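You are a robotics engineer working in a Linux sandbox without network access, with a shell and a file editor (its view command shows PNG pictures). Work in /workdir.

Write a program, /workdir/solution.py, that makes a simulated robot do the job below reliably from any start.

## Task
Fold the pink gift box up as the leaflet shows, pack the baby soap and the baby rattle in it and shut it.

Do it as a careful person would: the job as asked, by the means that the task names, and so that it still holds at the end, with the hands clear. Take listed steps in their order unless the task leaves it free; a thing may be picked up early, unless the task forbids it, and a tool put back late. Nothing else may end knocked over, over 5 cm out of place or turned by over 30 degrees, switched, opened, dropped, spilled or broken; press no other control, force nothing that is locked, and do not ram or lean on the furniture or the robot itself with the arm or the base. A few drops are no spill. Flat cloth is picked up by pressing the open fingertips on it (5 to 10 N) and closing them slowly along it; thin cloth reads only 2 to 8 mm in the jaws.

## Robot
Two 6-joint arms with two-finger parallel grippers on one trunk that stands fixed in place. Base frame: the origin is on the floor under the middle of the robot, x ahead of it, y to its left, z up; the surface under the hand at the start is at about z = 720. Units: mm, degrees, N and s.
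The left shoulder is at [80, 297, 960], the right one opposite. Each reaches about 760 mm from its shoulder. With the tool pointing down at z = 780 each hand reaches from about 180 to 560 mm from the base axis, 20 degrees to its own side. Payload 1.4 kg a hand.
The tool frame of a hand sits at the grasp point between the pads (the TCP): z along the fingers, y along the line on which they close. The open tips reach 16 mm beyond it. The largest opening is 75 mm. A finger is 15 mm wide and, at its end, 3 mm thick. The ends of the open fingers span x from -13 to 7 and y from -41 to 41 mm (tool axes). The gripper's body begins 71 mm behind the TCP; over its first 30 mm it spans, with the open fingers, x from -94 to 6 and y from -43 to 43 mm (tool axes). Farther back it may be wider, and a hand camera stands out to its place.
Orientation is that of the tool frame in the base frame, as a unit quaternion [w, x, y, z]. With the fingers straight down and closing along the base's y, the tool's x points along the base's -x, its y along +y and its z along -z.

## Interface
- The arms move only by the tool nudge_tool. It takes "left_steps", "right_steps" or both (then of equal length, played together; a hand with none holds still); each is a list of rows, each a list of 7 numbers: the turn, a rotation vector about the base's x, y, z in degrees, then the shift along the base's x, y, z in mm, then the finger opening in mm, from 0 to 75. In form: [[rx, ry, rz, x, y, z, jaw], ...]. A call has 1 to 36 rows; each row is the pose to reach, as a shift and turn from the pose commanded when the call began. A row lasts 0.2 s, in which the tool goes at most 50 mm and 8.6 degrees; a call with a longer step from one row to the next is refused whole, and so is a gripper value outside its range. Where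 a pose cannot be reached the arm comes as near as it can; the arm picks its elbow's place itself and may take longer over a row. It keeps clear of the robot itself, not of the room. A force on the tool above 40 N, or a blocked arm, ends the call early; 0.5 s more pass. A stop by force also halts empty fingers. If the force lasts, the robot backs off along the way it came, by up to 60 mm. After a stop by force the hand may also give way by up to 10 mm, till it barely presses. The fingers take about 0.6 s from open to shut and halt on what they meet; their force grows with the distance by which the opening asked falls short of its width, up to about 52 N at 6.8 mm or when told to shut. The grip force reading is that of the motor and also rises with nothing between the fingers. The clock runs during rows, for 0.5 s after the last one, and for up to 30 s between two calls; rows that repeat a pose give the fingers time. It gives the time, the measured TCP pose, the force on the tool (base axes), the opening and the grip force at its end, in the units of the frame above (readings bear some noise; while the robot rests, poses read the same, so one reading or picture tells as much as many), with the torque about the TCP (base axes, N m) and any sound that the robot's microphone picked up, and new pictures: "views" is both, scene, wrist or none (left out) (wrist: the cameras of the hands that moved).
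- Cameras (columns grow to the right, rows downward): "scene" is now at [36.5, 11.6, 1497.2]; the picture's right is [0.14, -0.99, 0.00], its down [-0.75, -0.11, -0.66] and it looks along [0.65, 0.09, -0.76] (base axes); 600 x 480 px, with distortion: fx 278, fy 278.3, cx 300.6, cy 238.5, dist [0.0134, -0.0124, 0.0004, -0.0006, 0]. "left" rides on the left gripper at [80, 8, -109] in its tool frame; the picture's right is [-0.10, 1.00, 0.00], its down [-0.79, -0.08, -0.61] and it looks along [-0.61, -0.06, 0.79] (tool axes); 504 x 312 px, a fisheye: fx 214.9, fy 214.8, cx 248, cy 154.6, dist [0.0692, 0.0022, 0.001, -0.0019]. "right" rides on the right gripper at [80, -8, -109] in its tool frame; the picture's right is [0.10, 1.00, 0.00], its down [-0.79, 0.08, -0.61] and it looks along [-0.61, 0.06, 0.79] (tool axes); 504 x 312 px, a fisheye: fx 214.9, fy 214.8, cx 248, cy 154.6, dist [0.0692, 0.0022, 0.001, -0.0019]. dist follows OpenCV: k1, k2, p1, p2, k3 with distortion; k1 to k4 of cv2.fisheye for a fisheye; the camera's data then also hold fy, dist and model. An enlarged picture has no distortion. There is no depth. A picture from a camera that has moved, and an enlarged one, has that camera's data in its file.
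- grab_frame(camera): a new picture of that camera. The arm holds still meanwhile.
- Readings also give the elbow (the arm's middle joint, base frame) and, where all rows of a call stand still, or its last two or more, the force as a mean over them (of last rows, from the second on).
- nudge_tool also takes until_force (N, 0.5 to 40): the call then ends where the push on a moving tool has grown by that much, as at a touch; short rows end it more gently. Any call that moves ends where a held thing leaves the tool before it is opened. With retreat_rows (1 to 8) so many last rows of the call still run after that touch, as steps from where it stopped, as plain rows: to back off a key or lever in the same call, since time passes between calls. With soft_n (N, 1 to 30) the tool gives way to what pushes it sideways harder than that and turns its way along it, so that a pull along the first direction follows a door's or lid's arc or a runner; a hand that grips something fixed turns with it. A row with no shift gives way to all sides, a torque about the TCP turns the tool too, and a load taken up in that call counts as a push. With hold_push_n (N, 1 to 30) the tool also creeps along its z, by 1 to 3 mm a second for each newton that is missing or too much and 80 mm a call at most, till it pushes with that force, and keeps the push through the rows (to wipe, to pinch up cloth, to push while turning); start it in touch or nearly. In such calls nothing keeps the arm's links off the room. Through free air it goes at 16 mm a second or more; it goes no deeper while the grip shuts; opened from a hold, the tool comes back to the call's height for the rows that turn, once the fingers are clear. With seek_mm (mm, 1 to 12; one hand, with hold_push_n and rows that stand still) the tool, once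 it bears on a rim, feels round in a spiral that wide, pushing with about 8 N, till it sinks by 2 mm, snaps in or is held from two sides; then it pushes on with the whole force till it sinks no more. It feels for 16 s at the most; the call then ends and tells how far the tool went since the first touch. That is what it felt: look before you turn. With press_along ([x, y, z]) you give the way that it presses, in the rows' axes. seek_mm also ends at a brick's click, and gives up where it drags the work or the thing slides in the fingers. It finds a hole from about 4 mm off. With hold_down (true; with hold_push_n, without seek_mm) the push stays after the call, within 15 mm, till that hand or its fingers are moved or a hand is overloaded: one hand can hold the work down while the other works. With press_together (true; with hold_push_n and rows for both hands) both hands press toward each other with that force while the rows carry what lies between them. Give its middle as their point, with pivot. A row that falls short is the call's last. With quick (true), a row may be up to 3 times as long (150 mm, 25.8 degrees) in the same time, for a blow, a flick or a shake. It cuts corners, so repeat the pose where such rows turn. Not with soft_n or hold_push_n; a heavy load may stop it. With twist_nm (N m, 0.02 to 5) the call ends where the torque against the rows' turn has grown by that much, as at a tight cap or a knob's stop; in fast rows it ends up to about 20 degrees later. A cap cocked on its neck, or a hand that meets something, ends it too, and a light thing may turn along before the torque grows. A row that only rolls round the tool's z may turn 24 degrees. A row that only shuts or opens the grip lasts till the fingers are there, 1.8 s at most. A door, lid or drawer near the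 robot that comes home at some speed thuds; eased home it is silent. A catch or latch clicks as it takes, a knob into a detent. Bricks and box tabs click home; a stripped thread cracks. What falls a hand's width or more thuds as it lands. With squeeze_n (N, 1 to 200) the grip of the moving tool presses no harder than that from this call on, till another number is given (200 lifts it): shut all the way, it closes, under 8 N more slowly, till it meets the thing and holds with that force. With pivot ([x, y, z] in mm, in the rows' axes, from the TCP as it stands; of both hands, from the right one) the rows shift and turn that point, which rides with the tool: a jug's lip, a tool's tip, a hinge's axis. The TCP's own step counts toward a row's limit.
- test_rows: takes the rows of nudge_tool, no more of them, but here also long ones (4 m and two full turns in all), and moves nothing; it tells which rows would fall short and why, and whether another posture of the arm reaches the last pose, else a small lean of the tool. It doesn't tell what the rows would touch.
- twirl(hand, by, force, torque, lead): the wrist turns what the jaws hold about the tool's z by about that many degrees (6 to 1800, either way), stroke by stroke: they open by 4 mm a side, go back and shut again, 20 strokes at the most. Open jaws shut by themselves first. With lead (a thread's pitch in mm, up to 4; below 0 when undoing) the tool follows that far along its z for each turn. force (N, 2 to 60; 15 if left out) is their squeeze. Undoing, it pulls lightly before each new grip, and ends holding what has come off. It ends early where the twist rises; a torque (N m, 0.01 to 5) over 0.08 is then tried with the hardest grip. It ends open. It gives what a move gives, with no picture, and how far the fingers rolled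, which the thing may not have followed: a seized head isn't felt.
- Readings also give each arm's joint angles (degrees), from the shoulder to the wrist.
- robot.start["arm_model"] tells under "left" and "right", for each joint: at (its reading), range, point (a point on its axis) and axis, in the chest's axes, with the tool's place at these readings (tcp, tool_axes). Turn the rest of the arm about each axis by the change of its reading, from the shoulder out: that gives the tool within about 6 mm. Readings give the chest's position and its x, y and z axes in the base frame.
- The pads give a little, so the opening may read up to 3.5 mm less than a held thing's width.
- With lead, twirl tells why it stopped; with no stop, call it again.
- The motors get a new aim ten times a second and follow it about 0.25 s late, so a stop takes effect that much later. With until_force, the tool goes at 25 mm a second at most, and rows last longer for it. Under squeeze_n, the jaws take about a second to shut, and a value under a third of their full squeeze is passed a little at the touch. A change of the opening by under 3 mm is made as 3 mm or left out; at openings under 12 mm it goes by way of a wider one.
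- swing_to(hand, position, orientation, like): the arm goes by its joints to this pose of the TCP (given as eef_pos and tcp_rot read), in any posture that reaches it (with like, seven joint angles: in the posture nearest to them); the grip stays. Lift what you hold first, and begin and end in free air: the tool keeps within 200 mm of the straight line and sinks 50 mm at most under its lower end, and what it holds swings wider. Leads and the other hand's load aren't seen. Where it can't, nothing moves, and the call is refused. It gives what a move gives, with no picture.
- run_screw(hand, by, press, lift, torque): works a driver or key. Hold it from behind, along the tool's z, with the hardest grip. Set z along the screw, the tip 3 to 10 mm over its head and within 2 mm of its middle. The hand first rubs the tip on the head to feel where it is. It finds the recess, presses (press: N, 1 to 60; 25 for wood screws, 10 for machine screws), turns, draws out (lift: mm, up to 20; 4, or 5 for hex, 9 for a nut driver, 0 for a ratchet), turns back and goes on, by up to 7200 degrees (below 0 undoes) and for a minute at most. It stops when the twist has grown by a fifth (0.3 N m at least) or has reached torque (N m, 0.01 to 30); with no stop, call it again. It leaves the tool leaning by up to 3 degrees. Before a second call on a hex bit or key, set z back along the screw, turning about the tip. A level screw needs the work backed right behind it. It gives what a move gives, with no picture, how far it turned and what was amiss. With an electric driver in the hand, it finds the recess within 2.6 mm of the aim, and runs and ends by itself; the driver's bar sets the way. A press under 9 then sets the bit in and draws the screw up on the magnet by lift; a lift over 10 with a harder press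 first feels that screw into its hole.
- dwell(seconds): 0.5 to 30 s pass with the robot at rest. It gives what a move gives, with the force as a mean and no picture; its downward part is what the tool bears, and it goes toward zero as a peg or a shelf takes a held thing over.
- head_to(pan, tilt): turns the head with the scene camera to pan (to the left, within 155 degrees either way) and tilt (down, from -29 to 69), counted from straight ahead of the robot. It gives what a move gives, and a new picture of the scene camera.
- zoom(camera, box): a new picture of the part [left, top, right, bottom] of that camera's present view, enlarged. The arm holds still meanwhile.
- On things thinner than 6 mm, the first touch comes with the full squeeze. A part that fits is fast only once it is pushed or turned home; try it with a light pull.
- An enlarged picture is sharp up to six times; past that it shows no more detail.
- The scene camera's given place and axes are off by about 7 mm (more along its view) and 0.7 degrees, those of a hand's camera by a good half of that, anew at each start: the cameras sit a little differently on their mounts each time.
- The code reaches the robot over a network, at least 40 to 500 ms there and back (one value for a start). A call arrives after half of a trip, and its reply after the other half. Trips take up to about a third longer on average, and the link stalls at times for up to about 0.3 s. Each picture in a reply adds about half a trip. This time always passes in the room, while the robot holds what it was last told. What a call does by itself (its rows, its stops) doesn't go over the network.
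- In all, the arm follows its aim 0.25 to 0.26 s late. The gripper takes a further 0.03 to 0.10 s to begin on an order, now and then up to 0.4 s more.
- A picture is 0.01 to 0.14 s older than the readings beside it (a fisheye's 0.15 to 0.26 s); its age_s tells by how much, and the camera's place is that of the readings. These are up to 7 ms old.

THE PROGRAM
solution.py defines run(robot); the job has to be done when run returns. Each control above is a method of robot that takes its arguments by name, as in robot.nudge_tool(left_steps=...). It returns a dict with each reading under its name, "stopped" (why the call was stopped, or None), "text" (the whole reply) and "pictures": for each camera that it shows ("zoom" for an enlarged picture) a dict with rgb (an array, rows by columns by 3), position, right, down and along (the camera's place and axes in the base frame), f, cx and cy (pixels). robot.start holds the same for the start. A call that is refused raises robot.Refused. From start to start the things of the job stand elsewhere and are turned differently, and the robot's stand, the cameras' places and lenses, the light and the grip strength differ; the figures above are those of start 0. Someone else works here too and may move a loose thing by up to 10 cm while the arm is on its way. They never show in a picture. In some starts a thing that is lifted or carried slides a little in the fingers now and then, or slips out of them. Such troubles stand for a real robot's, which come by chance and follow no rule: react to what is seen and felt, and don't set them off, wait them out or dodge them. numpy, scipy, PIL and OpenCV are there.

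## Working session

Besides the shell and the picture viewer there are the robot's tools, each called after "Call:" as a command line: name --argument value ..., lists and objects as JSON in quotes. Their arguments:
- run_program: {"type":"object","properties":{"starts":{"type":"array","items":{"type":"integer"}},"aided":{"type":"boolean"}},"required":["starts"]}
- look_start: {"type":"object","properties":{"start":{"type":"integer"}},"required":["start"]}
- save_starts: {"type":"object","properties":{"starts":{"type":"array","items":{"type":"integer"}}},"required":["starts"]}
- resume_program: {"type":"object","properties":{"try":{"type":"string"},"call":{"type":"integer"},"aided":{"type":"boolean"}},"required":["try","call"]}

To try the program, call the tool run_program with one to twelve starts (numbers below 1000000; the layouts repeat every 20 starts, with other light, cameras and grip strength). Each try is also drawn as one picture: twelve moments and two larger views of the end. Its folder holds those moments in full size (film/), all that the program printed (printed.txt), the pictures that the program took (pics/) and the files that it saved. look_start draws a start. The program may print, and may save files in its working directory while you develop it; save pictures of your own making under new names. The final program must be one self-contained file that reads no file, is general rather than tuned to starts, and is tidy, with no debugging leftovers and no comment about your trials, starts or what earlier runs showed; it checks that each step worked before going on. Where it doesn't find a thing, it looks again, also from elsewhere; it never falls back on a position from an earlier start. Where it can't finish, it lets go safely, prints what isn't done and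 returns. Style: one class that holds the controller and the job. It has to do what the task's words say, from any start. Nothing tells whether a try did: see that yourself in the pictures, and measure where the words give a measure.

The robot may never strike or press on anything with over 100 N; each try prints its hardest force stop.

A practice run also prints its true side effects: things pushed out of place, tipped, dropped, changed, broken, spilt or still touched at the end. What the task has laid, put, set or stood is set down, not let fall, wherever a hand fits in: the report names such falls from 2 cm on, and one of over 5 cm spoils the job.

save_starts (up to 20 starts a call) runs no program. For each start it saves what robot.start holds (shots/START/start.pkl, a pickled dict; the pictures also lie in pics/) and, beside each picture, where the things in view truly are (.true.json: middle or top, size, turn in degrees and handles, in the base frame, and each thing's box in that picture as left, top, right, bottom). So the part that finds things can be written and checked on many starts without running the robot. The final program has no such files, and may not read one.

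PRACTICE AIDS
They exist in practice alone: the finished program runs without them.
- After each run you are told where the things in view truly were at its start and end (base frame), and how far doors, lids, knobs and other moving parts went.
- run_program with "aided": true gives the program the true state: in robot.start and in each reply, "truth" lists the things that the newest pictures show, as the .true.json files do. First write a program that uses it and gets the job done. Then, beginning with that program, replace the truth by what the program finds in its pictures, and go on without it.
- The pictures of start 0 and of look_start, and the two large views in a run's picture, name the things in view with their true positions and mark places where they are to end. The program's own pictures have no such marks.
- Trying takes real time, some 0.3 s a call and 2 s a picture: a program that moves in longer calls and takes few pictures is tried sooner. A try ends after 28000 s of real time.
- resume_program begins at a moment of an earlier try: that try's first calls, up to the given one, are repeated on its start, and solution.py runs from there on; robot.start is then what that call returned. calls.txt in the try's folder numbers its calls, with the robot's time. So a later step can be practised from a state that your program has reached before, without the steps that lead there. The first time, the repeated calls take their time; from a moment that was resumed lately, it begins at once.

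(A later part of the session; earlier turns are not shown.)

```bash
cd /workdir && wc -l src/*.py && cat src/00_head.py
```

```text
  439 src/00_head.py
  199 src/10_motion.py
  261 src/20_sight.py
  346 src/30_fold.py
  150 src/40_pack.py
   84 src/45_shut.py
  175 src/50_job.py
 1654 total
"""Fold the pink gift box, pack the baby soap and the baby rattle in it, and shut it.

Units are mm, degrees and N. The box frame lies on the table under the middle of the box's base:
y points to the lid, x to the side called right, z up. A panel's angle is 0 flat and 90 folded up.
The arms are soft, so each pose comes with the force the hand is to exert there, and the joints are
told to lead by just what that force takes.
"""
from contextlib import suppress
from functools import cache
from itertools import product
from types import SimpleNamespace

import cv2
import numpy as np
from scipy.optimize import least_squares
from scipy.spatial import ConvexHull
from scipy.spatial.transform import Rotation

TABLE = 720.0
UP = np.array([0.0, 0.0, 1.0])
ZERO = np.zeros(3)
TIP = np.array([0.0, 0.0, 16.0])
DOWN = np.diag([-1.0, 1.0, -1.0])
OPEN = 75.0
TIP_GAP = 1.2
SPAN = OPEN + TIP_GAP
FINGERTIPS = np.array([[5.5, -39.5, 15.6], [5.5, 39.5, 15.6]])

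# The arms, from the shoulder to the wrist.
JOINTS = [0, 1, 3, 4, 5, 6]
STIFFNESS = np.array([76, 76, 76, 9.2, 9.2, 9.2])       # N m / rad
GEAR_GIVE = np.array([0.04, 0.04, 0.04, 0.53, 0.53, 0.53])  # degrees / N m, hidden from the readings
BACKLASH = np.array([0.15, 0.09, 0.01, 0.08, 0.05, 0.05])  # degrees, hidden likewise
FRICTION = np.array([0.27, 1.22, 0.85, 0.65, 0.67, 0.58])  # degrees by which a moving joint trails
MOST_LEAD = np.array([9, 9, 9, 23.5, 23.5, 23.5])       # beyond this an arm counts as blocked
SAG = np.array([0, 1.8, 1.8, 3.1, 3.8, 0]) / 1000       # degrees / mm of the hand's lever arm
LEAN = np.array([0, -0.8, 0])                           # degrees by which a shoulder usually leans
TRUNK = 185.0                                           # nothing of a hand fits nearer than this

# Poses from which each hand looks at the flat blank: x, y to its own side, height, yaw, roll, pitch.
SURVEY = [(330, 110, 190, -20, 0, 0), (400, 150, 100, 0, 40, 0), (360, 130, 110, 10, 58, 10),
          (390, 80, 110, -55, 20, 10), (340, 110, 120, -95, -25, 0), (370, 100, 100, -80, 25, 0),
          (440, 120, 90, -125, 0, 10), (330, 40, 90, -45, -15, 15), (340, 30, 100, 50, 15, 20),
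          (420, 60, 130, 15, -10, 25), (350, 190, 90, -30, 0, 0)]

# Where both hands can do all the folds: the x, y and turn of the box frame.
WORKPLACE = np.array([375.0, 40.0, 180.0])

# Panels that one hand folds while it pins down their neighbour with one finger:
# a point on the crease, the way out from it, the panel's length, and which finger pins.
FOLDS = {'inner': ((0, -123.2), (0, -1), 54.5, -1), 'flap': ((0, 242.6), (0, 1), 43.6, 1),
         'right side': ((86.5, -45), (1, 0), 53.3, 1), 'left side': ((-86.5, -45), (-1, 0), 53.3, -1),
         'right wing': ((82, 195), (1, 0), 45.3, -1), 'left wing': ((-82, 195), (-1, 0), 45.3, 1)}

# The angles at which the panels of the front wall and of the lid may be once a hand has been at them.
ROLLED = {'front': (0, 92), 'top': (0, 96), 'inner': (0, 112)}
RAISED = {'back': (0, 92), 'lid': (-4, 96)}

# The blank.
CARD = 3.0
PINK = 33.0

# The things to pack. Each has a round mark on its top, and its frame lies under the mark's middle.
# rim: the height of its outline; grips: how far along y, how turned and how wide; seats: x, y and turn in the box.
THINGS_TOP = 18.5
SOAP = dict(name='baby soap', mark=12.5, tint=lambda r, g, b: np.maximum(np.minimum(r, g) - b, g / 6),
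            outline=[(25, -55.5), (25, 20.5)], rim=18.5, squeeze=7,
            grips=[(-17.5, 0, 50), (-17.5, 180, 50)], seats=[(-35, 17.5, 0), (-35, -17.5, 180)])
RATTLE = dict(name='baby rattle', mark=17, tint=lambda r, g, b: np.minimum(r - g, 0),
              outline=[(7, -80), (7, -25), (18, -18), (26, 0), (18, 18)], rim=9, squeeze=14,
              grips=[(-48, 0, 14), (-48, 180, 14)] + [(0, yaw, 52) for yaw in (0, 180, 35, -35, 145, -145)],
              seats=[(40, -21, 200), (40, 29, -20)])


def sind(angle):
    return np.sin(np.radians(angle))


def cosd(angle):
    return np.cos(np.radians(angle))


def norm(vector):
    return float(np.linalg.norm(vector))


def unit(vector):
    return np.asarray(vector, float) / norm(vector)


def capped(vector, most):
    return vector / max(1, norm(vector) / most)


def wrap(angle, period=360):
    return (angle + period / 2) % period - period / 2


def turn(x=0.0, y=0.0, z=0.0):
    """The rotation matrix of a rotation vector."""
    return cv2.Rodrigues(np.radians([float(x), float(y), float(z)]))[0]


def turn_of(matrix):
    return np.degrees(Rotation.from_matrix(matrix).as_rotvec())


def squared_up(columns):
    left, _, right = np.linalg.svd(np.array(columns, float).T)
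    return left @ right


def tool_axes(closing, pointing=-UP):
    closing, pointing = unit(closing), unit(pointing)
    return np.column_stack([np.cross(closing, pointing), closing, pointing])


def way(p, R, jaw, force=ZERO, at=TIP):
    """A pose of the tool, its opening, and the force it exerts at the tool point `at`."""
    return SimpleNamespace(p=np.array(p, float), R=R, jaw=jaw,
                           force=np.array(force, float), at=np.array(at, float))


def vary(old, shift=ZERO, **changes):
    return way(**{**vars(old), 'p': old.p + shift, **changes})


def moved(pose, shift, yaw):
    R = turn(z=yaw)
    return vary(pose, p=R @ pose.p + shift, R=R @ pose.R, force=R @ pose.force)


def pitched(pose, angle):
    """The pose tipped about the line through the fingertips."""
    R = pose.R @ turn(y=angle)
    return vary(pose, (pose.R - R) @ TIP, R=R)


def pressing(spot, force, R=tool_axes([0, -1, 0]), jaw=4):
    """The fingertips bearing down on a spot of the flat card."""
    return way(np.r_[spot, CARD] - R @ TIP, R, jaw, -UP * force)


def straddle(name, inset, roll, width, lift=0.0, squeeze=0.0, pin=0.0, press=0.0):
    """One fingertip `inset` inside a crease, the other `width` farther out and raised by `roll`.

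    `pin` and `press` are the forces with which the inner and the outer one bear down.
    """
    crease, outward, _, finger = FOLDS[name]
    outward = np.array([*outward, 0])
    across = outward * cosd(roll) + UP * sind(roll)
    inner = np.r_[crease, CARD + 3 * max(0, sind(roll)) + lift] - outward * inset
    R = tool_axes(-finger * across, across * across[2] - UP)
    at = TIP + [0, finger * width / 2 * (pin - press) / max(pin + press, 1e-6), 0]
    return way(inner + across * width / 2 - R @ TIP, R, width - TIP_GAP - squeeze, -UP * (pin + press), at)


def width_to_edge(name, inset, roll, angle):
    """The width at which the outer finger of a straddle meets the edge of a panel at this angle."""
    return inset * cosd(roll) + FOLDS[name][2] * cosd(angle - roll) + CARD / 2 * (sind(angle - roll) - sind(roll))


def profile(tip, lean, width, force=(0, 0), squeeze=0.0, at=1, end=1):
    """A hand at the box's front (end 1) or back (-1) that leans outward, its lower fingertip at `tip`.

    `tip` and `force` are given as (inward, up). The force acts at the lower tip (at 1) or the upper (-1).
    """
    across = np.array([0, end * cosd(lean), sind(lean)])
    R = tool_axes(-end * across, [0, end * sind(lean), -cosd(lean)])
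    return way([0, end * tip[0], tip[1]] + across * width / 2 - R @ TIP, R, width - TIP_GAP - squeeze,
               [0, end * force[0], force[1]], TIP + [0, end * at * width / 2, 0])


def astride_front(height, width, squeeze=0.0):
    return profile((-63.3 - width / 2, height), 0, width, squeeze=squeeze)


def heading(angle):
    return np.array([cosd(angle), sind(angle)])


def along_panels(*panels):
    """Follow panels, each as (angle, length), out from the front or back crease of the base.

    Gives the point reached, the direction of the last panel and its inward normal, as (inward, up).
    """
    point, total = np.array([-66.7, CARD / 2]), 0
    for angle, length in panels:
        total += angle
        point = point + length * heading(180 - total)
    return point, heading(180 - total), heading(90 - total)


def hull(pose):
    """Points that enclose the fingers, body, camera and wrist of a hand."""
    side = pose.jaw / 2
    half = [(6, side + 3, 16), (-6, side + 3, 16), (6, side + 7, -12), (-33, side + 5, -17),
            (6, side + 21, -45), (-55, side + 12, -40), (-95, 20, -52), (6, 45, -71), (-95, 45, -71),
            (100, 22, -104), (100, 22, -132), (-74, 30, -160)]
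    return pose.p + np.array(half + [(x, -y, z) for x, y, z in half]) @ pose.R.T


def clearance(pose, points):
    """How near the points come to the hand or to its camera."""
    outer = hull(pose)
    on_camera = (outer - pose.p) @ pose.R[:, 0] > 50
    faces = ConvexHull(outer[~on_camera]).equations
    return min((points @ faces[:, :3].T + faces[:, 3]).max(1).min(initial=np.inf),
               np.linalg.norm(points - pose.p - pose.R @ [85, 0, -118], axis=1).min(initial=np.inf) - 24)


def forward(hand, q):
    """The tool's pose, and a point on and the direction of each joint's axis."""
    R, shift, points, axes = np.eye(3), ZERO, [], []
    for point, axis, angle in zip(hand.points, hand.axes, q - hand.home):
        points.append(R @ point + shift)
        axes.append(R @ axis)
        R = R @ turn(*axis * angle)
        shift = points[-1] - R @ point
    return R @ hand.tcp + shift, R @ hand.tool, np.array(points), np.array(axes)


def true_pose(hand, q, error=None):
    """Where the tool truly is at the readings q, by the joints' offsets and the shoulder's shift and lean."""
    offset, shift, lean = np.split(hand.error if error is None else error, [6, 9])
    p, R, points, axes = forward(hand, q)
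    lever = (np.cross(p - R @ [44, 0, 90] - points, -UP) * axes).sum(1)
    p, R = forward(hand, q + offset + SAG * lever)[:2]
    lean = turn(*LEAN + lean)
    return lean @ (p - points[0]) + points[0] + shift, lean @ R


def inverse(hand, pose, q):
    """The readings, near q, at which the tool truly is at the pose; None if out of reach."""
    for _ in range(40):
        p, R = true_pose(hand, q)
        error = np.r_[pose.p - p, 200 * np.radians(turn_of(pose.R @ R.T))]
        if norm(error) < 0.1:
            break
        p, R, points, axes = forward(hand, q)
        J = np.r_[np.cross(axes, p - points).T, 200 * axes.T]
        step = np.degrees(np.linalg.solve(J.T @ J + 50 * np.eye(6), J.T @ error))
        q = np.clip(q + step / max(1, abs(step).max() / 25), *hand.limits)
    return q if norm(error) < 1 else None


def mirrored(half):
    return half + [(-x, y) for x, y in half[::-1]]


def blank_panels():
    """Each panel's parent, a point on and the axis of its crease, its outline and its cut edges."""
    def panel(parent, pivot, axis, outline, cut):
        return SimpleNamespace(parent=parent, pivot=np.array([*pivot, CARD / 2]),
                               axis=np.array([*axis, 0.0]), outline=np.array(outline, float), cut=cut)

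    def flipped(outline, sx, sy=1):
        return np.array(outline) * [sx, sy]

    side = [(86.5, -63.6), (139.8, -63.6), (139.8, 63.6), (86.5, 63.6)]
    ear = [(90, 63.4), (90, 122.4), (128, 122.4), (138, 103), (138, 63.4)]
    inner = [(83.3, -126.6), (80.6, -177.7), (65, -177.7), (63.5, -180.7), (31.5, -180.7), (30, -177.7)]
    wing = [(82.3, 125.7), (91.9, 127.4), (101.2, 133.3), (109.8, 143.3), (118.4, 156.5), (127.3, 174.5),
            (127.3, 217.4), (82.3, 235.2)]
    panels = {
        'base': panel(None, (0, 0), (0, 0), mirrored([(86.5, -66.7), (86.5, 66.7)]), []),
        'front': panel('base', (0, -66.7), (-1, 0),
                       mirrored([(86.6, -66.7), (88.2, -72), (88.2, -119.9)]), [1, 3]),
        'top': panel('front', (0, -119.9), (-1, 0), mirrored([(83.6, -119.9), (83.3, -126.6)]), []),
        'inner': panel('top', (0, -126.6), (-1, 0), mirrored(inner), [0, 1, 3, 5, 7, 9, 10]),
        'back': panel('base', (0, 66.7), (1, 0), mirrored([(86.4, 66.7), (86.4, 119.8)]), [0, 2]),
        'lid': panel('back', (0, 119.8), (1, 0), mirrored([(82.3, 119.8), (82.3, 242.6)]), []),
        'flap': panel('lid', (0, 242.6), (1, 0), mirrored([(78, 242.6), (66.7, 286.2)]), [0, 1, 2]),
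    }
    for hand, sx in (('right', 1), ('left', -1)):
        panels[f'{hand} side'] = panel('base', (86.5 * sx, 0), (0, -sx), flipped(side, sx), [1])
        panels[f'{hand} wing'] = panel('lid', (82 * sx, 0), (0, -sx), flipped(wing, sx), range(7))
        for end, sy in (('front', -1), ('back', 1)):
            panels[f'{hand} {end} ear'] = panel(f'{hand} side', (0, 63.4 * sy), (sy, 0),
                                                flipped(ear, sx, sy), range(4))
    return panels


def rim(outline):
    """Points along an outline: the number of the edge, place, direction and outward direction."""
    starts, ends, found = outline, np.roll(outline, -1, 0), []
    sense = np.sign(np.sum(starts[:, 0] * ends[:, 1] - starts[:, 1] * ends[:, 0]))
    for edge, (start, end) in enumerate(zip(starts, ends)):
        along, count = unit(end - start), max(1, int(norm(end - start) / 4))
        found += [[edge, *(start + (end - start) * (k + 0.5) / count), *along, *(sense * along[::-1] * [1, -1])]
                  for k in range(count)]
    return np.array(found)


def blank_edges():
    """Points along the panels' edges: panel number, place, direction, outward direction, cut or crease.

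    An ear's lower edge is left out, since it looks just like the edge of the wall beside it.
    """
    return np.array([[number, *(row[1:3] - 0.4 * row[5:]), *row[3:], row[0] in panel.cut]
                     for number, (name, panel) in enumerate(PANELS.items()) for row in rim(panel.outline)
                     if row[0] or 'ear' not in name])


def blank_masks():
    """Each panel drawn into a picture of the flat blank, one pixel a millimetre."""
    masks = np.zeros((len(PANELS), 600, 600), np.uint8)
    for mask, panel in zip(masks, PANELS.values()):
        cv2.fillPoly(mask, [np.round(panel.outline + 300).astype(np.int32)], 1)
    return masks.astype(bool)


def lineage(name):
    return [name] + lineage(PANELS[name].parent) if name else []


PANELS = blank_panels()
EDGES = blank_edges()
MASKS = blank_masks()
MOVES = np.array([[crease in lineage(name) for crease in PANELS] for name in PANELS])


def panel_frames(place, angles):
    """For each panel R and t that take a point of the flat blank to R @ point + t in the base frame."""
    frames = {None: (turn(z=place[2]), np.array([*place[:2], TABLE]))}
    for name, panel in PANELS.items():
        R, t = frames[panel.parent]
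        fold = turn(*panel.axis * angles[name])
        frames[name] = R @ fold, R @ (panel.pivot - fold @ panel.pivot) + t
    return tuple(np.array([frames[name][k] for name in PANELS]) for k in (0, 1))


def corners(frames):
    return [panel.outline @ R[:, :2].T + R[:, 2] * CARD / 2 + t
            for panel, R, t in zip(PANELS.values(), *frames)]


def raised_card(frames):
    """Points all over those parts of the card that stand up from the table."""
    points = np.vstack([(np.argwhere(mask.T[::3, ::3]) * 3 - 300) @ R[:, :2].T + R[:, 2] * CARD / 2 + t
                        for mask, R, t in zip(MASKS, *frames)])
    return points[points[:, 2] > TABLE + 8]


def laid_at(points, place, height):
    """Points of a frame that lies on the table at this x, y and turn, in the base frame."""
    return points @ turn(z=place[2])[:, :2].T + [*place[:2], TABLE + height]


def first_hit(frames, eye, points):
    """Where the rays from the eye meet the card first: 1 at the points, infinite if they miss."""
    origins = np.einsum('ni,nij->nj', eye - frames[1], frames[0])[:, None]
    rays = (points - eye) @ frames[0]
    far = (CARD * (origins[..., 2] > CARD / 2) - origins[..., 2]) / (rays[..., 2] + 1e-9)
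    cell = np.clip(origins + far[..., None] * rays + 300.5, 0, 599).astype(int)
    hit = MASKS[np.arange(len(PANELS))[:, None], cell[..., 1], cell[..., 0]] & (far > 0)
    return np.where(hit, far, np.inf).min(0)


def project(camera, points):
    x, y, z = np.moveaxis((points - camera.p) @ camera.R, -1, 0)
    lens = camera.lens
    if lens.get('model') == 'fisheye':
        radius = np.hypot(x, y) + 1e-9
        angle = np.arctan2(radius, z)
        scale = angle * np.polyval([*lens['dist'][::-1], 1], angle ** 2) / radius
    else:
        k1, k2 = lens.get('dist', [0, 0])[:2]
        z = np.maximum(z, 1)
        scale = np.polyval([k2, k1, 1], np.minimum((x ** 2 + y ** 2) / z ** 2, 3)) / z
    return np.stack([lens['cx'] + lens['f'] * scale * x,
                     lens['cy'] + lens.get('fy', lens['f']) * scale * y], -1)


def sample(image, pixels, outside=0):
    """The image's values at an array of rows of pixel places."""
    return cv2.remap(image, pixels.astype(np.float32), None, cv2.INTER_LINEAR, borderValue=outside)


def table_grid(x_range, y_range, step, height=0.0):
    x, y = np.meshgrid(np.arange(*x_range, step), np.arange(*y_range, step), indexing='ij')
    return np.stack([x, y, np.full(x.shape, TABLE + height)], -1)


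def pink_covered(camera, frames):
    """How many more pink pixels than others lie within the box's silhouette."""
    shape = np.zeros(camera.pink.shape, np.uint8)
    for points in corners(frames):
        cv2.fillPoly(shape, [np.round(4 * project(camera, points)).astype(np.int32)], 1, shift=2)
    covered = shape > 0
    return np.clip(camera.pink[covered] / PINK * 1.5 - 1, -1, 1) @ camera.clear[covered]


def visible_edges(camera, frames, wanted=slice(None)):
    """Cut edges and outlines in view: their points, panel numbers, pixels and outward normals there."""
    edges = EDGES[wanted]
    number = edges[:, 0].astype(int)
    R, t = frames[0][number], frames[1][number]
    upper = np.einsum('ni,ni->n', camera.p - t, R[:, :, 2]) > CARD / 2
    points = np.einsum('nij,nj->ni', R, np.c_[edges[:, 1:3], CARD * upper]) + t
    along, out = (np.einsum('nij,nj->ni', R[:, :, :2], edges[:, k:k + 2]) for k in (3, 5))
    across = np.cross(along, points - camera.p)
    across *= (np.sign((across * out).sum(1)) / np.linalg.norm(across, axis=1))[:, None]
    pixels = project(camera, points)
    normals = (project(camera, points + along) - pixels)[:, ::-1] * [1, -1]
    normals /= np.linalg.norm(normals, axis=1)[:, None] + 1e-9
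    normals *= np.sign(((project(camera, points + across) - pixels) * normals).sum(1))[:, None]
    seen = first_hit(frames, camera.p, points) > 1 - 4 / np.linalg.norm(points - camera.p, axis=1)
    seen &= (edges[:, 7] > 0) | np.isinf(first_hit(frames, camera.p, points + 2 * across))
    seen &= sample(camera.clear, pixels[None])[0] > 0.99
    return points[seen], number[seen], pixels[seen], normals[seen]


def edge_support(camera, frames, wanted):
    """How many of the wanted edge points have pink inside and less of it outside, less those that don't."""
    _, _, pixels, normals = visible_edges(camera, frames, wanted)
    if not len(pixels):
        return 0.0
    pink = sample(camera.pink, pixels[:, None] + normals[:, None] * np.arange(-3, 3.1)[:, None])
    fall = (pink[:, :-3] - pink[:, 3:]).max(1)
    return float(np.sum(np.clip(fall / 20, 0, 1) * (pink.max(1) > 20) - 0.4))


def match_edges(camera, frames, reach):
    """Look across each edge, up to `reach` pixels, for the place where the pink ends."""
    points, number, pixels, normals = visible_edges(camera, frames)
    if not len(points):
        return points, number, pixels, normals, np.zeros(0, bool)
    steps = np.arange(-reach - 1.5, reach + 1.6, 0.5)
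    probes = pixels[:, None] + normals[:, None] * steps[:, None]
    pink = sample(camera.pink, probes)
    fall = (pink[:, :-4] - pink[:, 4:]) * (sample(camera.clear, probes)[:, 2:-2] > 0.99)
    steps = steps[2:-2]
    best = np.clip((fall * (1 - 0.5 * (steps / (reach + 1)) ** 2)).argmax(1), 1, len(steps) - 2)
    before, peak, after = (fall[np.arange(len(best)), best + k] for k in (-1, 0, 1))
    shift = steps[best] + np.clip((before - after) / np.minimum(before - 2 * peak + after, -1e-6), -2, 2) / 4
    return points, number, pixels + normals * shift[:, None], normals, (peak > 10) & (before * after > 0)
```

```bash
cd /workdir && cat src/10_motion.py
```

```text
class GiftBoxJob:
    """The controller of both arms, what it knows of the table, and the steps of the job."""

    def __init__(self, robot):
        self.robot = robot
        self.reply = robot.start
        self.left, self.right = self.hands = self.new_hand('left', 1), self.new_hand('right', -1)
        self.head_turn, self.head_shift = np.eye(3), ZERO
        self.place = None
        self.angles = dict.fromkeys(PANELS, 0.0)
        self.unsure = {}
        self.things = [SimpleNamespace(**{**thing, 'outline': rim(np.array(mirrored(thing['outline']), float))},
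                                       hand=hand, place=None) for thing, hand in zip((SOAP, RATTLE), self.hands)]
        self.heard = ''

    # Moving the arms

    def new_hand(self, name, side):
        model, chest = self.robot.start['arm_model'][name], np.array([0, 0, 960.0])
        home, limits, points, axes = (np.array(model[key], float)[JOINTS]
                                      for key in ('at', 'range', 'point', 'axis'))
        hand = SimpleNamespace(
            name=name, side=side, home=home, limits=limits.T + [[1], [-1]], points=points + chest,
            axes=axes / np.linalg.norm(axes, axis=1)[:, None], tcp=model['tcp'] + chest,
            tool=squared_up(model['tool_axes']), error=np.zeros(12), lag=np.zeros(6),
            q=home, sent=home, aim=(home, OPEN), adrift=True, loaded=False, views=[], tips=[])
        p, R = forward(hand, home)[:2]
        picture = self.robot.start['pictures'][name]
        hand.mount = hand.given_mount = (
            R.T @ (picture['position'] - p),
            R.T @ squared_up([picture[key] for key in ('right', 'down', 'along')]))
        hand.way = way(*true_pose(hand, home), OPEN)
        return hand

    def readings(self, hand):
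        return np.array(self.reply[hand.name + '_joint angles'])[JOINTS]

    def opening(self, hand):
        return self.reply[hand.name + '_opening']

    def felt_joints(self, hand):
        """The readings, less what the gears give under load."""
        q = self.readings(hand)
        lead = hand.sent - q
        torque = np.radians(lead - np.clip(lead, -FRICTION, FRICTION)) * STIFFNESS
        return q - GEAR_GIVE * torque - BACKLASH * np.clip(lead / FRICTION, -1, 1)

    def felt_pose(self, hand):
        return true_pose(hand, self.felt_joints(hand))

    @staticmethod
    def joints_for(hand, pose, q):
        """The readings for a pose; at the end of a joint's range the hand tips about its fingertips."""
        for pitch in sorted(range(-21, 22, 3), key=abs):
            found = inverse(hand, pitched(pose, pitch), q)
            if found is not None:
                return found
        raise RuntimeError(f'the {hand.name} hand cannot reach {np.round(pose.p)}')

    def line(self, hand, poses, speed=6, turning=4):
        """Straight stretches through the poses, at so many mm and degrees a row."""
        q, start, path = hand.q, hand.way, []
        for end in poses:
            change = turn_of(end.R @ start.R.T)
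            count = int(np.ceil(max(1, norm(end.p - start.p) / speed, norm(change) / turning,
                                    norm(end.force - start.force) / 4, abs(end.jaw - start.jaw) / 20)))
            for k in np.arange(1, count + 1) / count:
                blend = {key: value + (vars(end)[key] - value) * k for key, value in vars(start).items()}
                pose = way(**{**blend, 'R': turn(*change * k) @ start.R})
                q = self.joints_for(hand, pose, q)
                path.append((q, pose))
            start = end
        return path

    @staticmethod
    def command(hand, q, pose):
        """What to tell the joints so that they get to q against their friction and exert the force."""
        p, R, points, axes = forward(hand, q)
        lead = np.degrees(np.cross(axes, p + R @ pose.at - points) @ pose.force / 1000 / STIFFNESS)
        hand.lag = np.clip(hand.lag + 12 * (q - hand.q), -FRICTION, FRICTION)
        hand.q, hand.way = q, pose
        hand.aim = q + hand.lag * (1 + BACKLASH / FRICTION) + lead / max(1, abs(lead / MOST_LEAD).max()), pose.jaw
        return hand.aim

    def short_rows(self, aims):
        """The aims, with more put between them wherever a row would be too long."""
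        hands = [hand for hand in self.hands if hand.name in aims[0]]
        last, rows = {hand.name: hand.sent for hand in hands}, []
        for aim in aims:
            count = 1
            for hand in hands:
                start, end = forward(hand, last[hand.name]), forward(hand, aim[hand.name][0])
                count = max(count, norm(end[0] - start[0]) / 45, norm(turn_of(end[1] @ start[1].T)) / 7.8)
            count = int(np.ceil(count))
            rows += [{name: (last[name] + (q - last[name]) * k / count, jaw)
                      for name, (q, jaw) in aim.items()} for k in range(1, count + 1)]
            last = {name: q for name, (q, _) in aim.items()}
        return rows

    def send(self, rows, options):
        steps = {}
        for hand in self.hands:
            if hand.name in rows[0]:
                p0, R0 = forward(hand, hand.sent)[:2]
                steps[hand.name + '_steps'] = listed = []
                for hand.sent, jaw in (row[hand.name] for row in rows):
                    p, R = forward(hand, hand.sent)[:2]
                    listed.append(np.r_[turn_of(R @ R0.T), p - p0, np.clip(jaw, 0, OPEN)].tolist())
        self.reply = self.robot.nudge_tool(**steps, **options)
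        self.heard += str(self.reply.get('heard') or '')

    def play(self, *paths, **options):
        """Run paths, each given as (hand, path), side by side; go on after a harmless stop."""
        aims = {hand.name: [self.command(hand, *step) for step in path] for hand, path in paths}
        todo = [{name: steps[min(k, len(steps) - 1)] for name, steps in aims.items()}
                for k in range(max(map(len, aims.values())))]
        stops = 0
        while todo:
            rows = self.short_rows(todo)
            self.send(rows[:36], options)
            todo, stopped = rows[36:], self.reply['stopped']
            if not stopped and 'out of reach' not in self.reply['text']:
                continue
            for hand in self.hands:
                hand.sent, hand.adrift = self.readings(hand), True
            stops += 1
            harmless = any(cause in (stopped or '') for cause in ('held thing', 'blocked'))
            if stops > 3 or not harmless or any(hand.loaded for hand in self.hands):
                raise RuntimeError(stopped or 'a hand fell short of its way')
            row = int(stopped.split('row ')[1].split()[0])
            if stops > 1 and row == len(rows) and 'blocked' in stopped:
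                return
            todo = [{**{hand.name: hand.aim for hand in self.hands}, **aim} for aim in rows[row - 1:]]
        for hand, _ in paths:
            if not hand.way.force.any() and norm(self.shortfall(hand)) > 30:
                hand.sent, hand.adrift = self.readings(hand), True

    def go(self, hand, poses, speed=6, turning=4, **options):
        self.play((hand, self.line(hand, poses, speed, turning)), **options)

    def set_jaw(self, hand, jaw, rows=2, **options):
        """Open or shut the fingers of a hand that stands still."""
        self.go(hand, [vary(hand.way, jaw=jaw)] * rows, **options)

    def placed(self, pose, place=None):
        """A pose of the box frame, or of another frame on the table, in the base frame."""
        x, y, yaw = self.place if place is None else place
        return moved(pose, (x, y, TABLE), yaw)

    def work(self, hand, poses, speed=6, turning=4, **options):
        """Go through poses of the box frame."""
        self.go(hand, [self.placed(pose) for pose in poses], speed, turning, **options)

    def together(self, left_poses, right_poses, speed=6, turning=4):
        """Both hands go through poses of the box frame at once."""
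        self.play(*[(hand, self.line(hand, map(self.placed, poses), speed, turning))
                    for hand, poses in zip(self.hands, (left_poses, right_poses))])

    def fingertip(self, hand, finger):
        """Where the tip of the finger on the tool's plus or minus y side is in the box frame."""
        p, R = self.felt_pose(hand)
        tip = p + R @ (TIP + [0, finger * (self.opening(hand) + TIP_GAP) / 2, 0])
        return (tip - [*self.place[:2], TABLE]) @ turn(z=self.place[2])

    def shortfall(self, hand):
        """How far the fingertips have stayed behind where they are to be."""
        p, R = self.felt_pose(hand)
        return hand.way.p - p + (hand.way.R - R) @ TIP

    @staticmethod
    def can_reach(hand, poses, obstacles):
        return all(hull(pose)[:, 0].min() > TRUNK and inverse(hand, pose, hand.home) is not None
                   and clearance(pose, obstacles) > 3 for pose in poses)

    def wait(self, seconds):
        self.reply = self.robot.dwell(seconds=seconds)
        self.heard += str(self.reply.get('heard') or '')

    def swing(self, hand, pose):
        """Go by the joints through free air; after a stop, first pin down the commanded pose anew."""
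        if hand.adrift:
            p, R = forward(hand, hand.sent)[:2]
            self.reply = self.robot.swing_to(
                hand=hand.name, position=p.tolist(), like=np.insert(hand.sent, 2, 0).tolist(),
                orientation=np.roll(Rotation.from_matrix(R).as_quat(), 1).tolist())
            hand.adrift = False
        q = self.joints_for(hand, pose, hand.home)
        count = int(np.ceil(max(1, abs(q - hand.q).max() / 5)))
        floor, path = min(hull(end)[:, 2].min() for end in (hand.way, pose)), []
        for step in np.linspace(hand.q, q, count + 1)[1:]:
            between = way(*true_pose(hand, step), pose.jaw)
            sunk = floor - hull(between)[:, 2].min()
            raised = inverse(hand, vary(between, UP * sunk), step) if sunk > 1 else None
            path.append((step if raised is None else raised, pose))
        self.play((hand, path))

    def park(self, hand):
        self.swing(hand, way([290, 420 * hand.side, 940], DOWN, OPEN))
```

```bash
cd /workdir && cat src/20_sight.py
```

```text
    # Seeing the box

    def camera(self, hand=None, window=None):
        """A new picture of a hand's camera or else the scene camera, with its calibrated place."""
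        name = hand.name if hand else 'scene'
        if window is None:
            picture = self.robot.grab_frame(camera=name)['pictures'][name]
        else:
            picture = self.robot.zoom(camera=name, box=[int(v) for v in window])['pictures']['zoom']
        if hand:
            p, R = self.felt_pose(hand)
            p, R = p + R @ hand.mount[0], R @ hand.mount[1]
        else:
            p = picture['position'] + self.head_shift
            R = self.head_turn @ squared_up([picture[key] for key in ('right', 'down', 'along')])
        return self.developed(picture, p, R, hand)

    @staticmethod
    def developed(picture, p, R, hand):
        """A camera with its picture's pinkness and the part that no black gripper hides."""
        rgb = cv2.GaussianBlur(picture['rgb'].astype(np.float32), (0, 0), 0.8)
        pink, bright = rgb @ np.float32([1, -2, 1]), rgb.max(2)
        black = (bright < 0.37 * np.percentile(bright, 85)) & (pink < 12)
        black = cv2.morphologyEx(black.astype(np.uint8), cv2.MORPH_OPEN, np.ones((6, 6), np.uint8))
        clear = 1 - cv2.dilate(black, np.ones((7, 7), np.uint8), borderValue=1).astype(np.float32)
        return SimpleNamespace(p=p, R=R, lens=picture, rgb=rgb, pink=pink, clear=clear, hand=hand)

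    def close_up(self, points, margin=8):
        """An enlarged scene picture that holds the points."""
        pixels = project(self.overview, np.reshape(points, (-1, 3)))
        middle, half = (pixels.max(0) + pixels.min(0)) / 2, np.ptp(pixels, axis=0) / 2 + margin
        size = np.array(self.overview.pink.shape[::-1])
        half = size * np.clip(max(half / size), 1 / 12, 1 / 2)
        middle = np.clip(middle, half, size - half)
        return self.camera(window=np.r_[middle - half, middle + half])

    def find_box(self, camera):
        """Search the table for the box's outline; gives its x, y and turn, and how well it fits."""
        step, reach = 4.0, 320
        grid = table_grid((150 - reach, 700 + reach), (-400 - reach, 400 + reach), step, CARD)
        pixels = project(camera, grid)
        pink = sample(np.clip(camera.pink / PINK - 1, -1, 1) * camera.clear, pixels)
        pink *= (grid - camera.p) @ camera.R[:, 2] > 0
        guess = self.place if self.place is not None else [400, 0]
        best = -np.inf, None
        for yaw in range(0, 360, 3):
            shape = np.zeros((int(2 * reach / step),) * 2, np.uint8)
            for points in corners(panel_frames([*guess[:2], yaw], self.angles)):
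                rays = points - camera.p
                shadow = camera.p + rays * (TABLE + CARD - camera.p[2]) / rays[:, 2:]
                cells = (shadow[:, :2] - guess[:2] + reach) / step
                cv2.fillPoly(shape, [np.round(cells[:, ::-1]).astype(np.int32)], 1)
            template = 2 * shape.astype(np.float32) - cv2.dilate(shape, np.ones((13, 13), np.uint8))
            score = cv2.matchTemplate(pink, template, cv2.TM_CCORR) / abs(template).sum()
            score -= 0 if self.place is None else abs(wrap(yaw - self.place[2])) / 1000
            cell = np.unravel_index(score.argmax(), score.shape)
            if score[cell] > best[0]:
                best = score[cell], np.r_[grid[cell][:2] + reach, yaw]
        return best[1], best[0]

    def fit(self, cameras, reaches, slack, loose=(), camera_slack=None):
        """Fit the box's place, its angles and the cameras' places to the cut edges in the pictures.

        `slack` is how far the box may be from where it is thought to be, `loose` the same for
        panels' angles, `camera_slack` for the cameras (mm, degrees). Gives the share of the
        edges in view that were found, and the information on all unknowns.
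        """
        loose = dict(loose)
        spread = [slack, slack, slack / 2] + [loose.get(name, 0.01) for name in PANELS]
        for camera in cameras:
            spread += list(np.repeat(camera_slack or ((1.5, 0.4) if camera.hand else (0.01, 0.001)), 3))
        prior, moved, first = 1 / np.square(spread), np.zeros(len(spread)), 3 + len(PANELS)
        for reach in reaches:
            frames = panel_frames(self.place, self.angles)
            blocks, misses, looked = [], [], 0
            for k, camera in enumerate(cameras):
                points, number, pixels, normals, found = match_edges(camera, frames, reach)
                points, number, pixels, normals = (v[found] for v in (points, number, pixels, normals))
                miss, *shifted = (((project(camera, points + shift) - pixels) * normals).sum(1)
                                  for shift in np.r_[[ZERO], np.eye(3) * 0.01])
                slope = (np.array(shifted) - miss).T / 0.01
                block = np.zeros((len(miss), len(spread)))
                block[:, :2] = slope[:, :2]
                block[:, 2] = np.radians(np.cross(points - frames[1][0], slope)[:, 2])
                for j, (panel, R, t) in enumerate(zip(PANELS.values(), *frames)):
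                    moment = np.cross(points - R @ panel.pivot - t, slope) @ R @ panel.axis
                    block[:, 3 + j] = np.radians(moment) * MOVES[number, j]
                block[:, first + 6 * k:][:, :6] = -np.c_[slope, np.radians(np.cross(points - camera.p, slope))]
                blocks.append(block)
                misses.append(miss)
                looked += len(found)
            J, miss, scale, step = np.vstack(blocks), np.concatenate(misses), max(0.6, reach / 4), 0 * moved
            for _ in range(5):
                weight = 0.25 / (scale ** 2 + (miss + J @ step) ** 2)
                information = J.T @ (J * weight[:, None]) + np.diag(prior)
                step = -np.linalg.solve(information, J.T @ (weight * miss) + prior * moved)
            moved += step
            self.place = self.place + step[:3]
            self.angles = {name: angle + change for (name, angle), change in zip(self.angles.items(), step[3:])}
            for camera, change in zip(cameras, step[first:].reshape(-1, 6)):
                camera.p, camera.R = camera.p + change[:3], turn(*change[3:]) @ camera.R
        return np.sum(abs(miss + J @ step) < 1) / max(looked, 20), information

    def scan(self, cameras, unsure):
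        """Try each unsure panel at all angles in its range, and keep the one that the pictures bear out."""
        for name, (low, high) in unsure.items():
            later = [k for k, other in enumerate(PANELS) if other in unsure and name in lineage(other)[1:]]
            own = MOVES[:, list(PANELS).index(name)] & ~MOVES[:, later].any(1)
            wanted = own[EDGES[:, 0].astype(int)]

            def support(angle):
                frames = panel_frames(self.place, {**self.angles, name: angle})
                return sum(edge_support(camera, frames, wanted) for camera in cameras)

            self.angles[name] = max(np.arange(low, high + 1, 2.0), key=support)

    def rough_angles(self):
        """The unsure angles' ranges, narrowed by the box's silhouette if a whole chain of panels is unsure."""
        chain = [name for name in ('front', 'inner', 'back', 'lid') if name in self.unsure][-2:]
        if len(chain) < 2:
            return self.unsure
        view, ranges = self.camera(), dict(self.unsure)

        def covered(angles):
            return pink_covered(view, panel_frames(self.place, {**self.angles, **dict(zip(chain, angles))}))

        for name, angle in zip(chain, max(product(*(np.linspace(*ranges[name], 24) for name in chain)), key=covered)):
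            self.angles[name], ranges[name] = angle, np.clip([angle - 8, angle + 8], *ranges[name])
        return ranges

    def track(self, cameras, unsure, slack):
        """Bring the box's place and its unsure angles up to date; tells whether the pictures agree."""
        loose = {name: 3 for name, angle in self.angles.items() if abs(angle) > 1 or name in unsure}
        known = {name: angle for name, angle in self.angles.items() if name not in unsure}
        self.fit(cameras, (3 * slack, 2 * slack, 6, 4), slack, {**loose, **dict.fromkeys(unsure, 40)})
        self.angles.update(known)
        self.scan(cameras, unsure)
        share, _ = self.fit(cameras, (5, 3, 2, 2), slack, loose)
        self.angles.update(known)
        return share > 0.4

    def box_close_up(self, margin=8):
        return self.close_up(np.vstack(corners(panel_frames(self.place, self.angles))), margin)

    def look(self, hand=None, slack=4):
        """Measure the box anew, with the panels for which `self.unsure` gives a range of angles."""
        self.wait(0.5)
        if not hand and self.angles['back'] > 5:
            self.unsure = {**self.unsure, **RAISED}
        place, angles = self.place, self.angles
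        for searches in range(3):
            self.angles = dict(angles)
            for _ in range(searches):
                self.place, _ = self.find_box(self.camera())
                self.rough_angles()
            unsure = self.unsure if hand else self.rough_angles()
            cameras = [self.box_close_up(8 + 6 * searches)] + ([self.camera(hand)] if hand and not searches else [])
            if self.track(cameras, unsure, slack + 2 * searches):
                self.unsure = {}
                return
            self.place, self.angles = place, angles
        raise RuntimeError('the box is not to be seen as it should be')

    # Calibrating the cameras and the arms on the flat blank

    def calibrate_scene(self):
        for hand in self.hands:
            self.park(hand)
        self.reply = self.robot.head_to(pan=0, tilt=62)
        self.wait(0.5)
        self.overview = self.camera()
        self.place, score = self.find_box(self.overview)
        if score < 0.4:
            raise RuntimeError('the flat box is not to be seen')
        camera = self.box_close_up()
        p, R = camera.p, camera.R
        self.fit([camera], (10, 6, 4, 2, 2), 20, camera_slack=(6, 0.6))
        self.head_turn, self.head_shift = camera.R @ R.T, camera.p - p

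    def survey(self, hand):
        """Note where the hand's camera truly is at these readings, by what it sees of the blank."""
        camera, place = self.camera(hand), self.place
        if not hand.views:
            seen, _ = self.find_box(camera)
            about = turn(z=place[2] - seen[2])
            camera.p, camera.R = about @ (camera.p - [*seen[:2], 0]) + [*place[:2], 0], about @ camera.R
        share, information = self.fit([camera], (20, 14, 10, 6, 4, 3, 2, 2), 0.01, camera_slack=(20, 4))
        if share > 0.5:
            spread = np.linalg.inv(information)[-6:, -6:] + np.diag([0.5] * 3 + [0.02] * 3)
            hand.views.append(SimpleNamespace(q=self.felt_joints(hand), p=camera.p, R=camera.R,
                                              weight=np.linalg.cholesky(np.linalg.inv(spread)).T))
            if len(hand.views) < 3:
                self.calibrate_hands()

    def sight_fingertips(self, hand):
        """Note where the hand's camera sees the ends of its own open fingers."""
        picture = self.robot.zoom(camera=hand.name, box=[168, 100, 328, 200])['pictures']['zoom']
        bright = cv2.GaussianBlur(picture['rgb'].max(2).astype(np.float32), (0, 0), 0.8)
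        dark = bright < (np.percentile(bright, 5) + np.median(bright[:len(bright) // 4])) / 2
        dark = cv2.morphologyEx(dark.astype(np.uint8), cv2.MORPH_OPEN, np.ones((3, 3), np.uint8))
        _, labels, sizes, _ = cv2.connectedComponentsWithStats(dark)
        ends = []
        for label in np.argsort(-sizes[1:, cv2.CC_STAT_AREA])[:2] + 1:
            rows, columns = np.nonzero(labels == label)
            ends.append([columns[rows <= rows.min() + 4].mean(), rows.min()])
        if len(ends) == 2:
            hand.tips.append((np.array(sorted(ends)) - [picture['cx'], picture['cy']]) / picture['f'])

    def calibrate_hands(self):
        """Solve for the arms' errors, the cameras' mounts and the scene camera's error on the table."""
        middle = np.array([*self.place[:2], 0])
        spread = [0.6] * 3 + [2.5] * 3 + [15] * 3 + [0.3, 0.5, 0.3] + [4] * 3 + [0.4] * 3

        def mount(hand, change):
            return hand.given_mount[0] + change[:3], hand.given_mount[1] @ turn(*change[3:])

        @cache
        def hand_misfit(number, own, scene):
            hand, own = self.hands[number], np.array(own)
            about, shift = turn(z=scene[2]), np.r_[scene[:2], 0]
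            seat, tilt = mount(hand, own[12:])
            q = np.mean([view.q for view in hand.views] or [hand.home], 0)
            misses = [own / spread, (true_pose(hand, q, own[:12])[0] - forward(hand, q)[0]) / 5]
            if hand.tips:
                rays = (FINGERTIPS - seat) @ tilt
                misses.append((rays[:, :2] / rays[:, 2:] - np.median(hand.tips, 0)).ravel() / 0.002)
            for view in hand.views:
                p, R = true_pose(hand, view.q, own[:12])
                misses.append(view.weight @ np.r_[p + R @ seat - about @ (view.p - middle) - middle - shift,
                                                  turn_of(R @ tilt @ (about @ view.R).T)])
            return np.concatenate(misses)

        def misfit(unknowns):
            return np.concatenate([unknowns[36:] / [12, 12, 0.7]] + [
                hand_misfit(k, tuple(unknowns[18 * k:][:18]), tuple(unknowns[36:])) for k in (0, 1)])

        unknowns = least_squares(misfit, np.zeros(39), loss='soft_l1', f_scale=2, ftol=1e-3,
                                 x_scale=spread * 2 + [12, 12, 0.7]).x
        about, shift = turn(z=unknowns[38]), np.r_[unknowns[36:38], 0]
        for hand, own in zip(self.hands, unknowns[:36].reshape(2, 18)):
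            hand.error, hand.mount = own[:12], mount(hand, own[12:])
            hand.way = way(*true_pose(hand, hand.q), hand.way.jaw)
            for view in hand.views:
                view.p, view.R = about @ (view.p - middle) + middle + shift, about @ view.R
        eye = self.overview.lens['position']
        self.head_shift = about @ (eye + self.head_shift - middle) + middle + shift - eye
        self.head_turn = about @ self.head_turn
        self.place = self.place + unknowns[36:]

    def calibrate(self, views):
        for hand in self.hands:
            for x, y, z, yaw, roll, pitch in SURVEY[:views]:
                R = turn(z=yaw * hand.side) @ DOWN @ turn(y=-pitch) @ turn(x=roll * hand.side)
                self.swing(hand, way([x, y * hand.side, TABLE + z], R, OPEN))
                self.wait(0.5)
                if len(hand.tips) < 3:
                    self.sight_fingertips(hand)
                self.survey(hand)
            self.park(hand)
        self.calibrate_hands()
```

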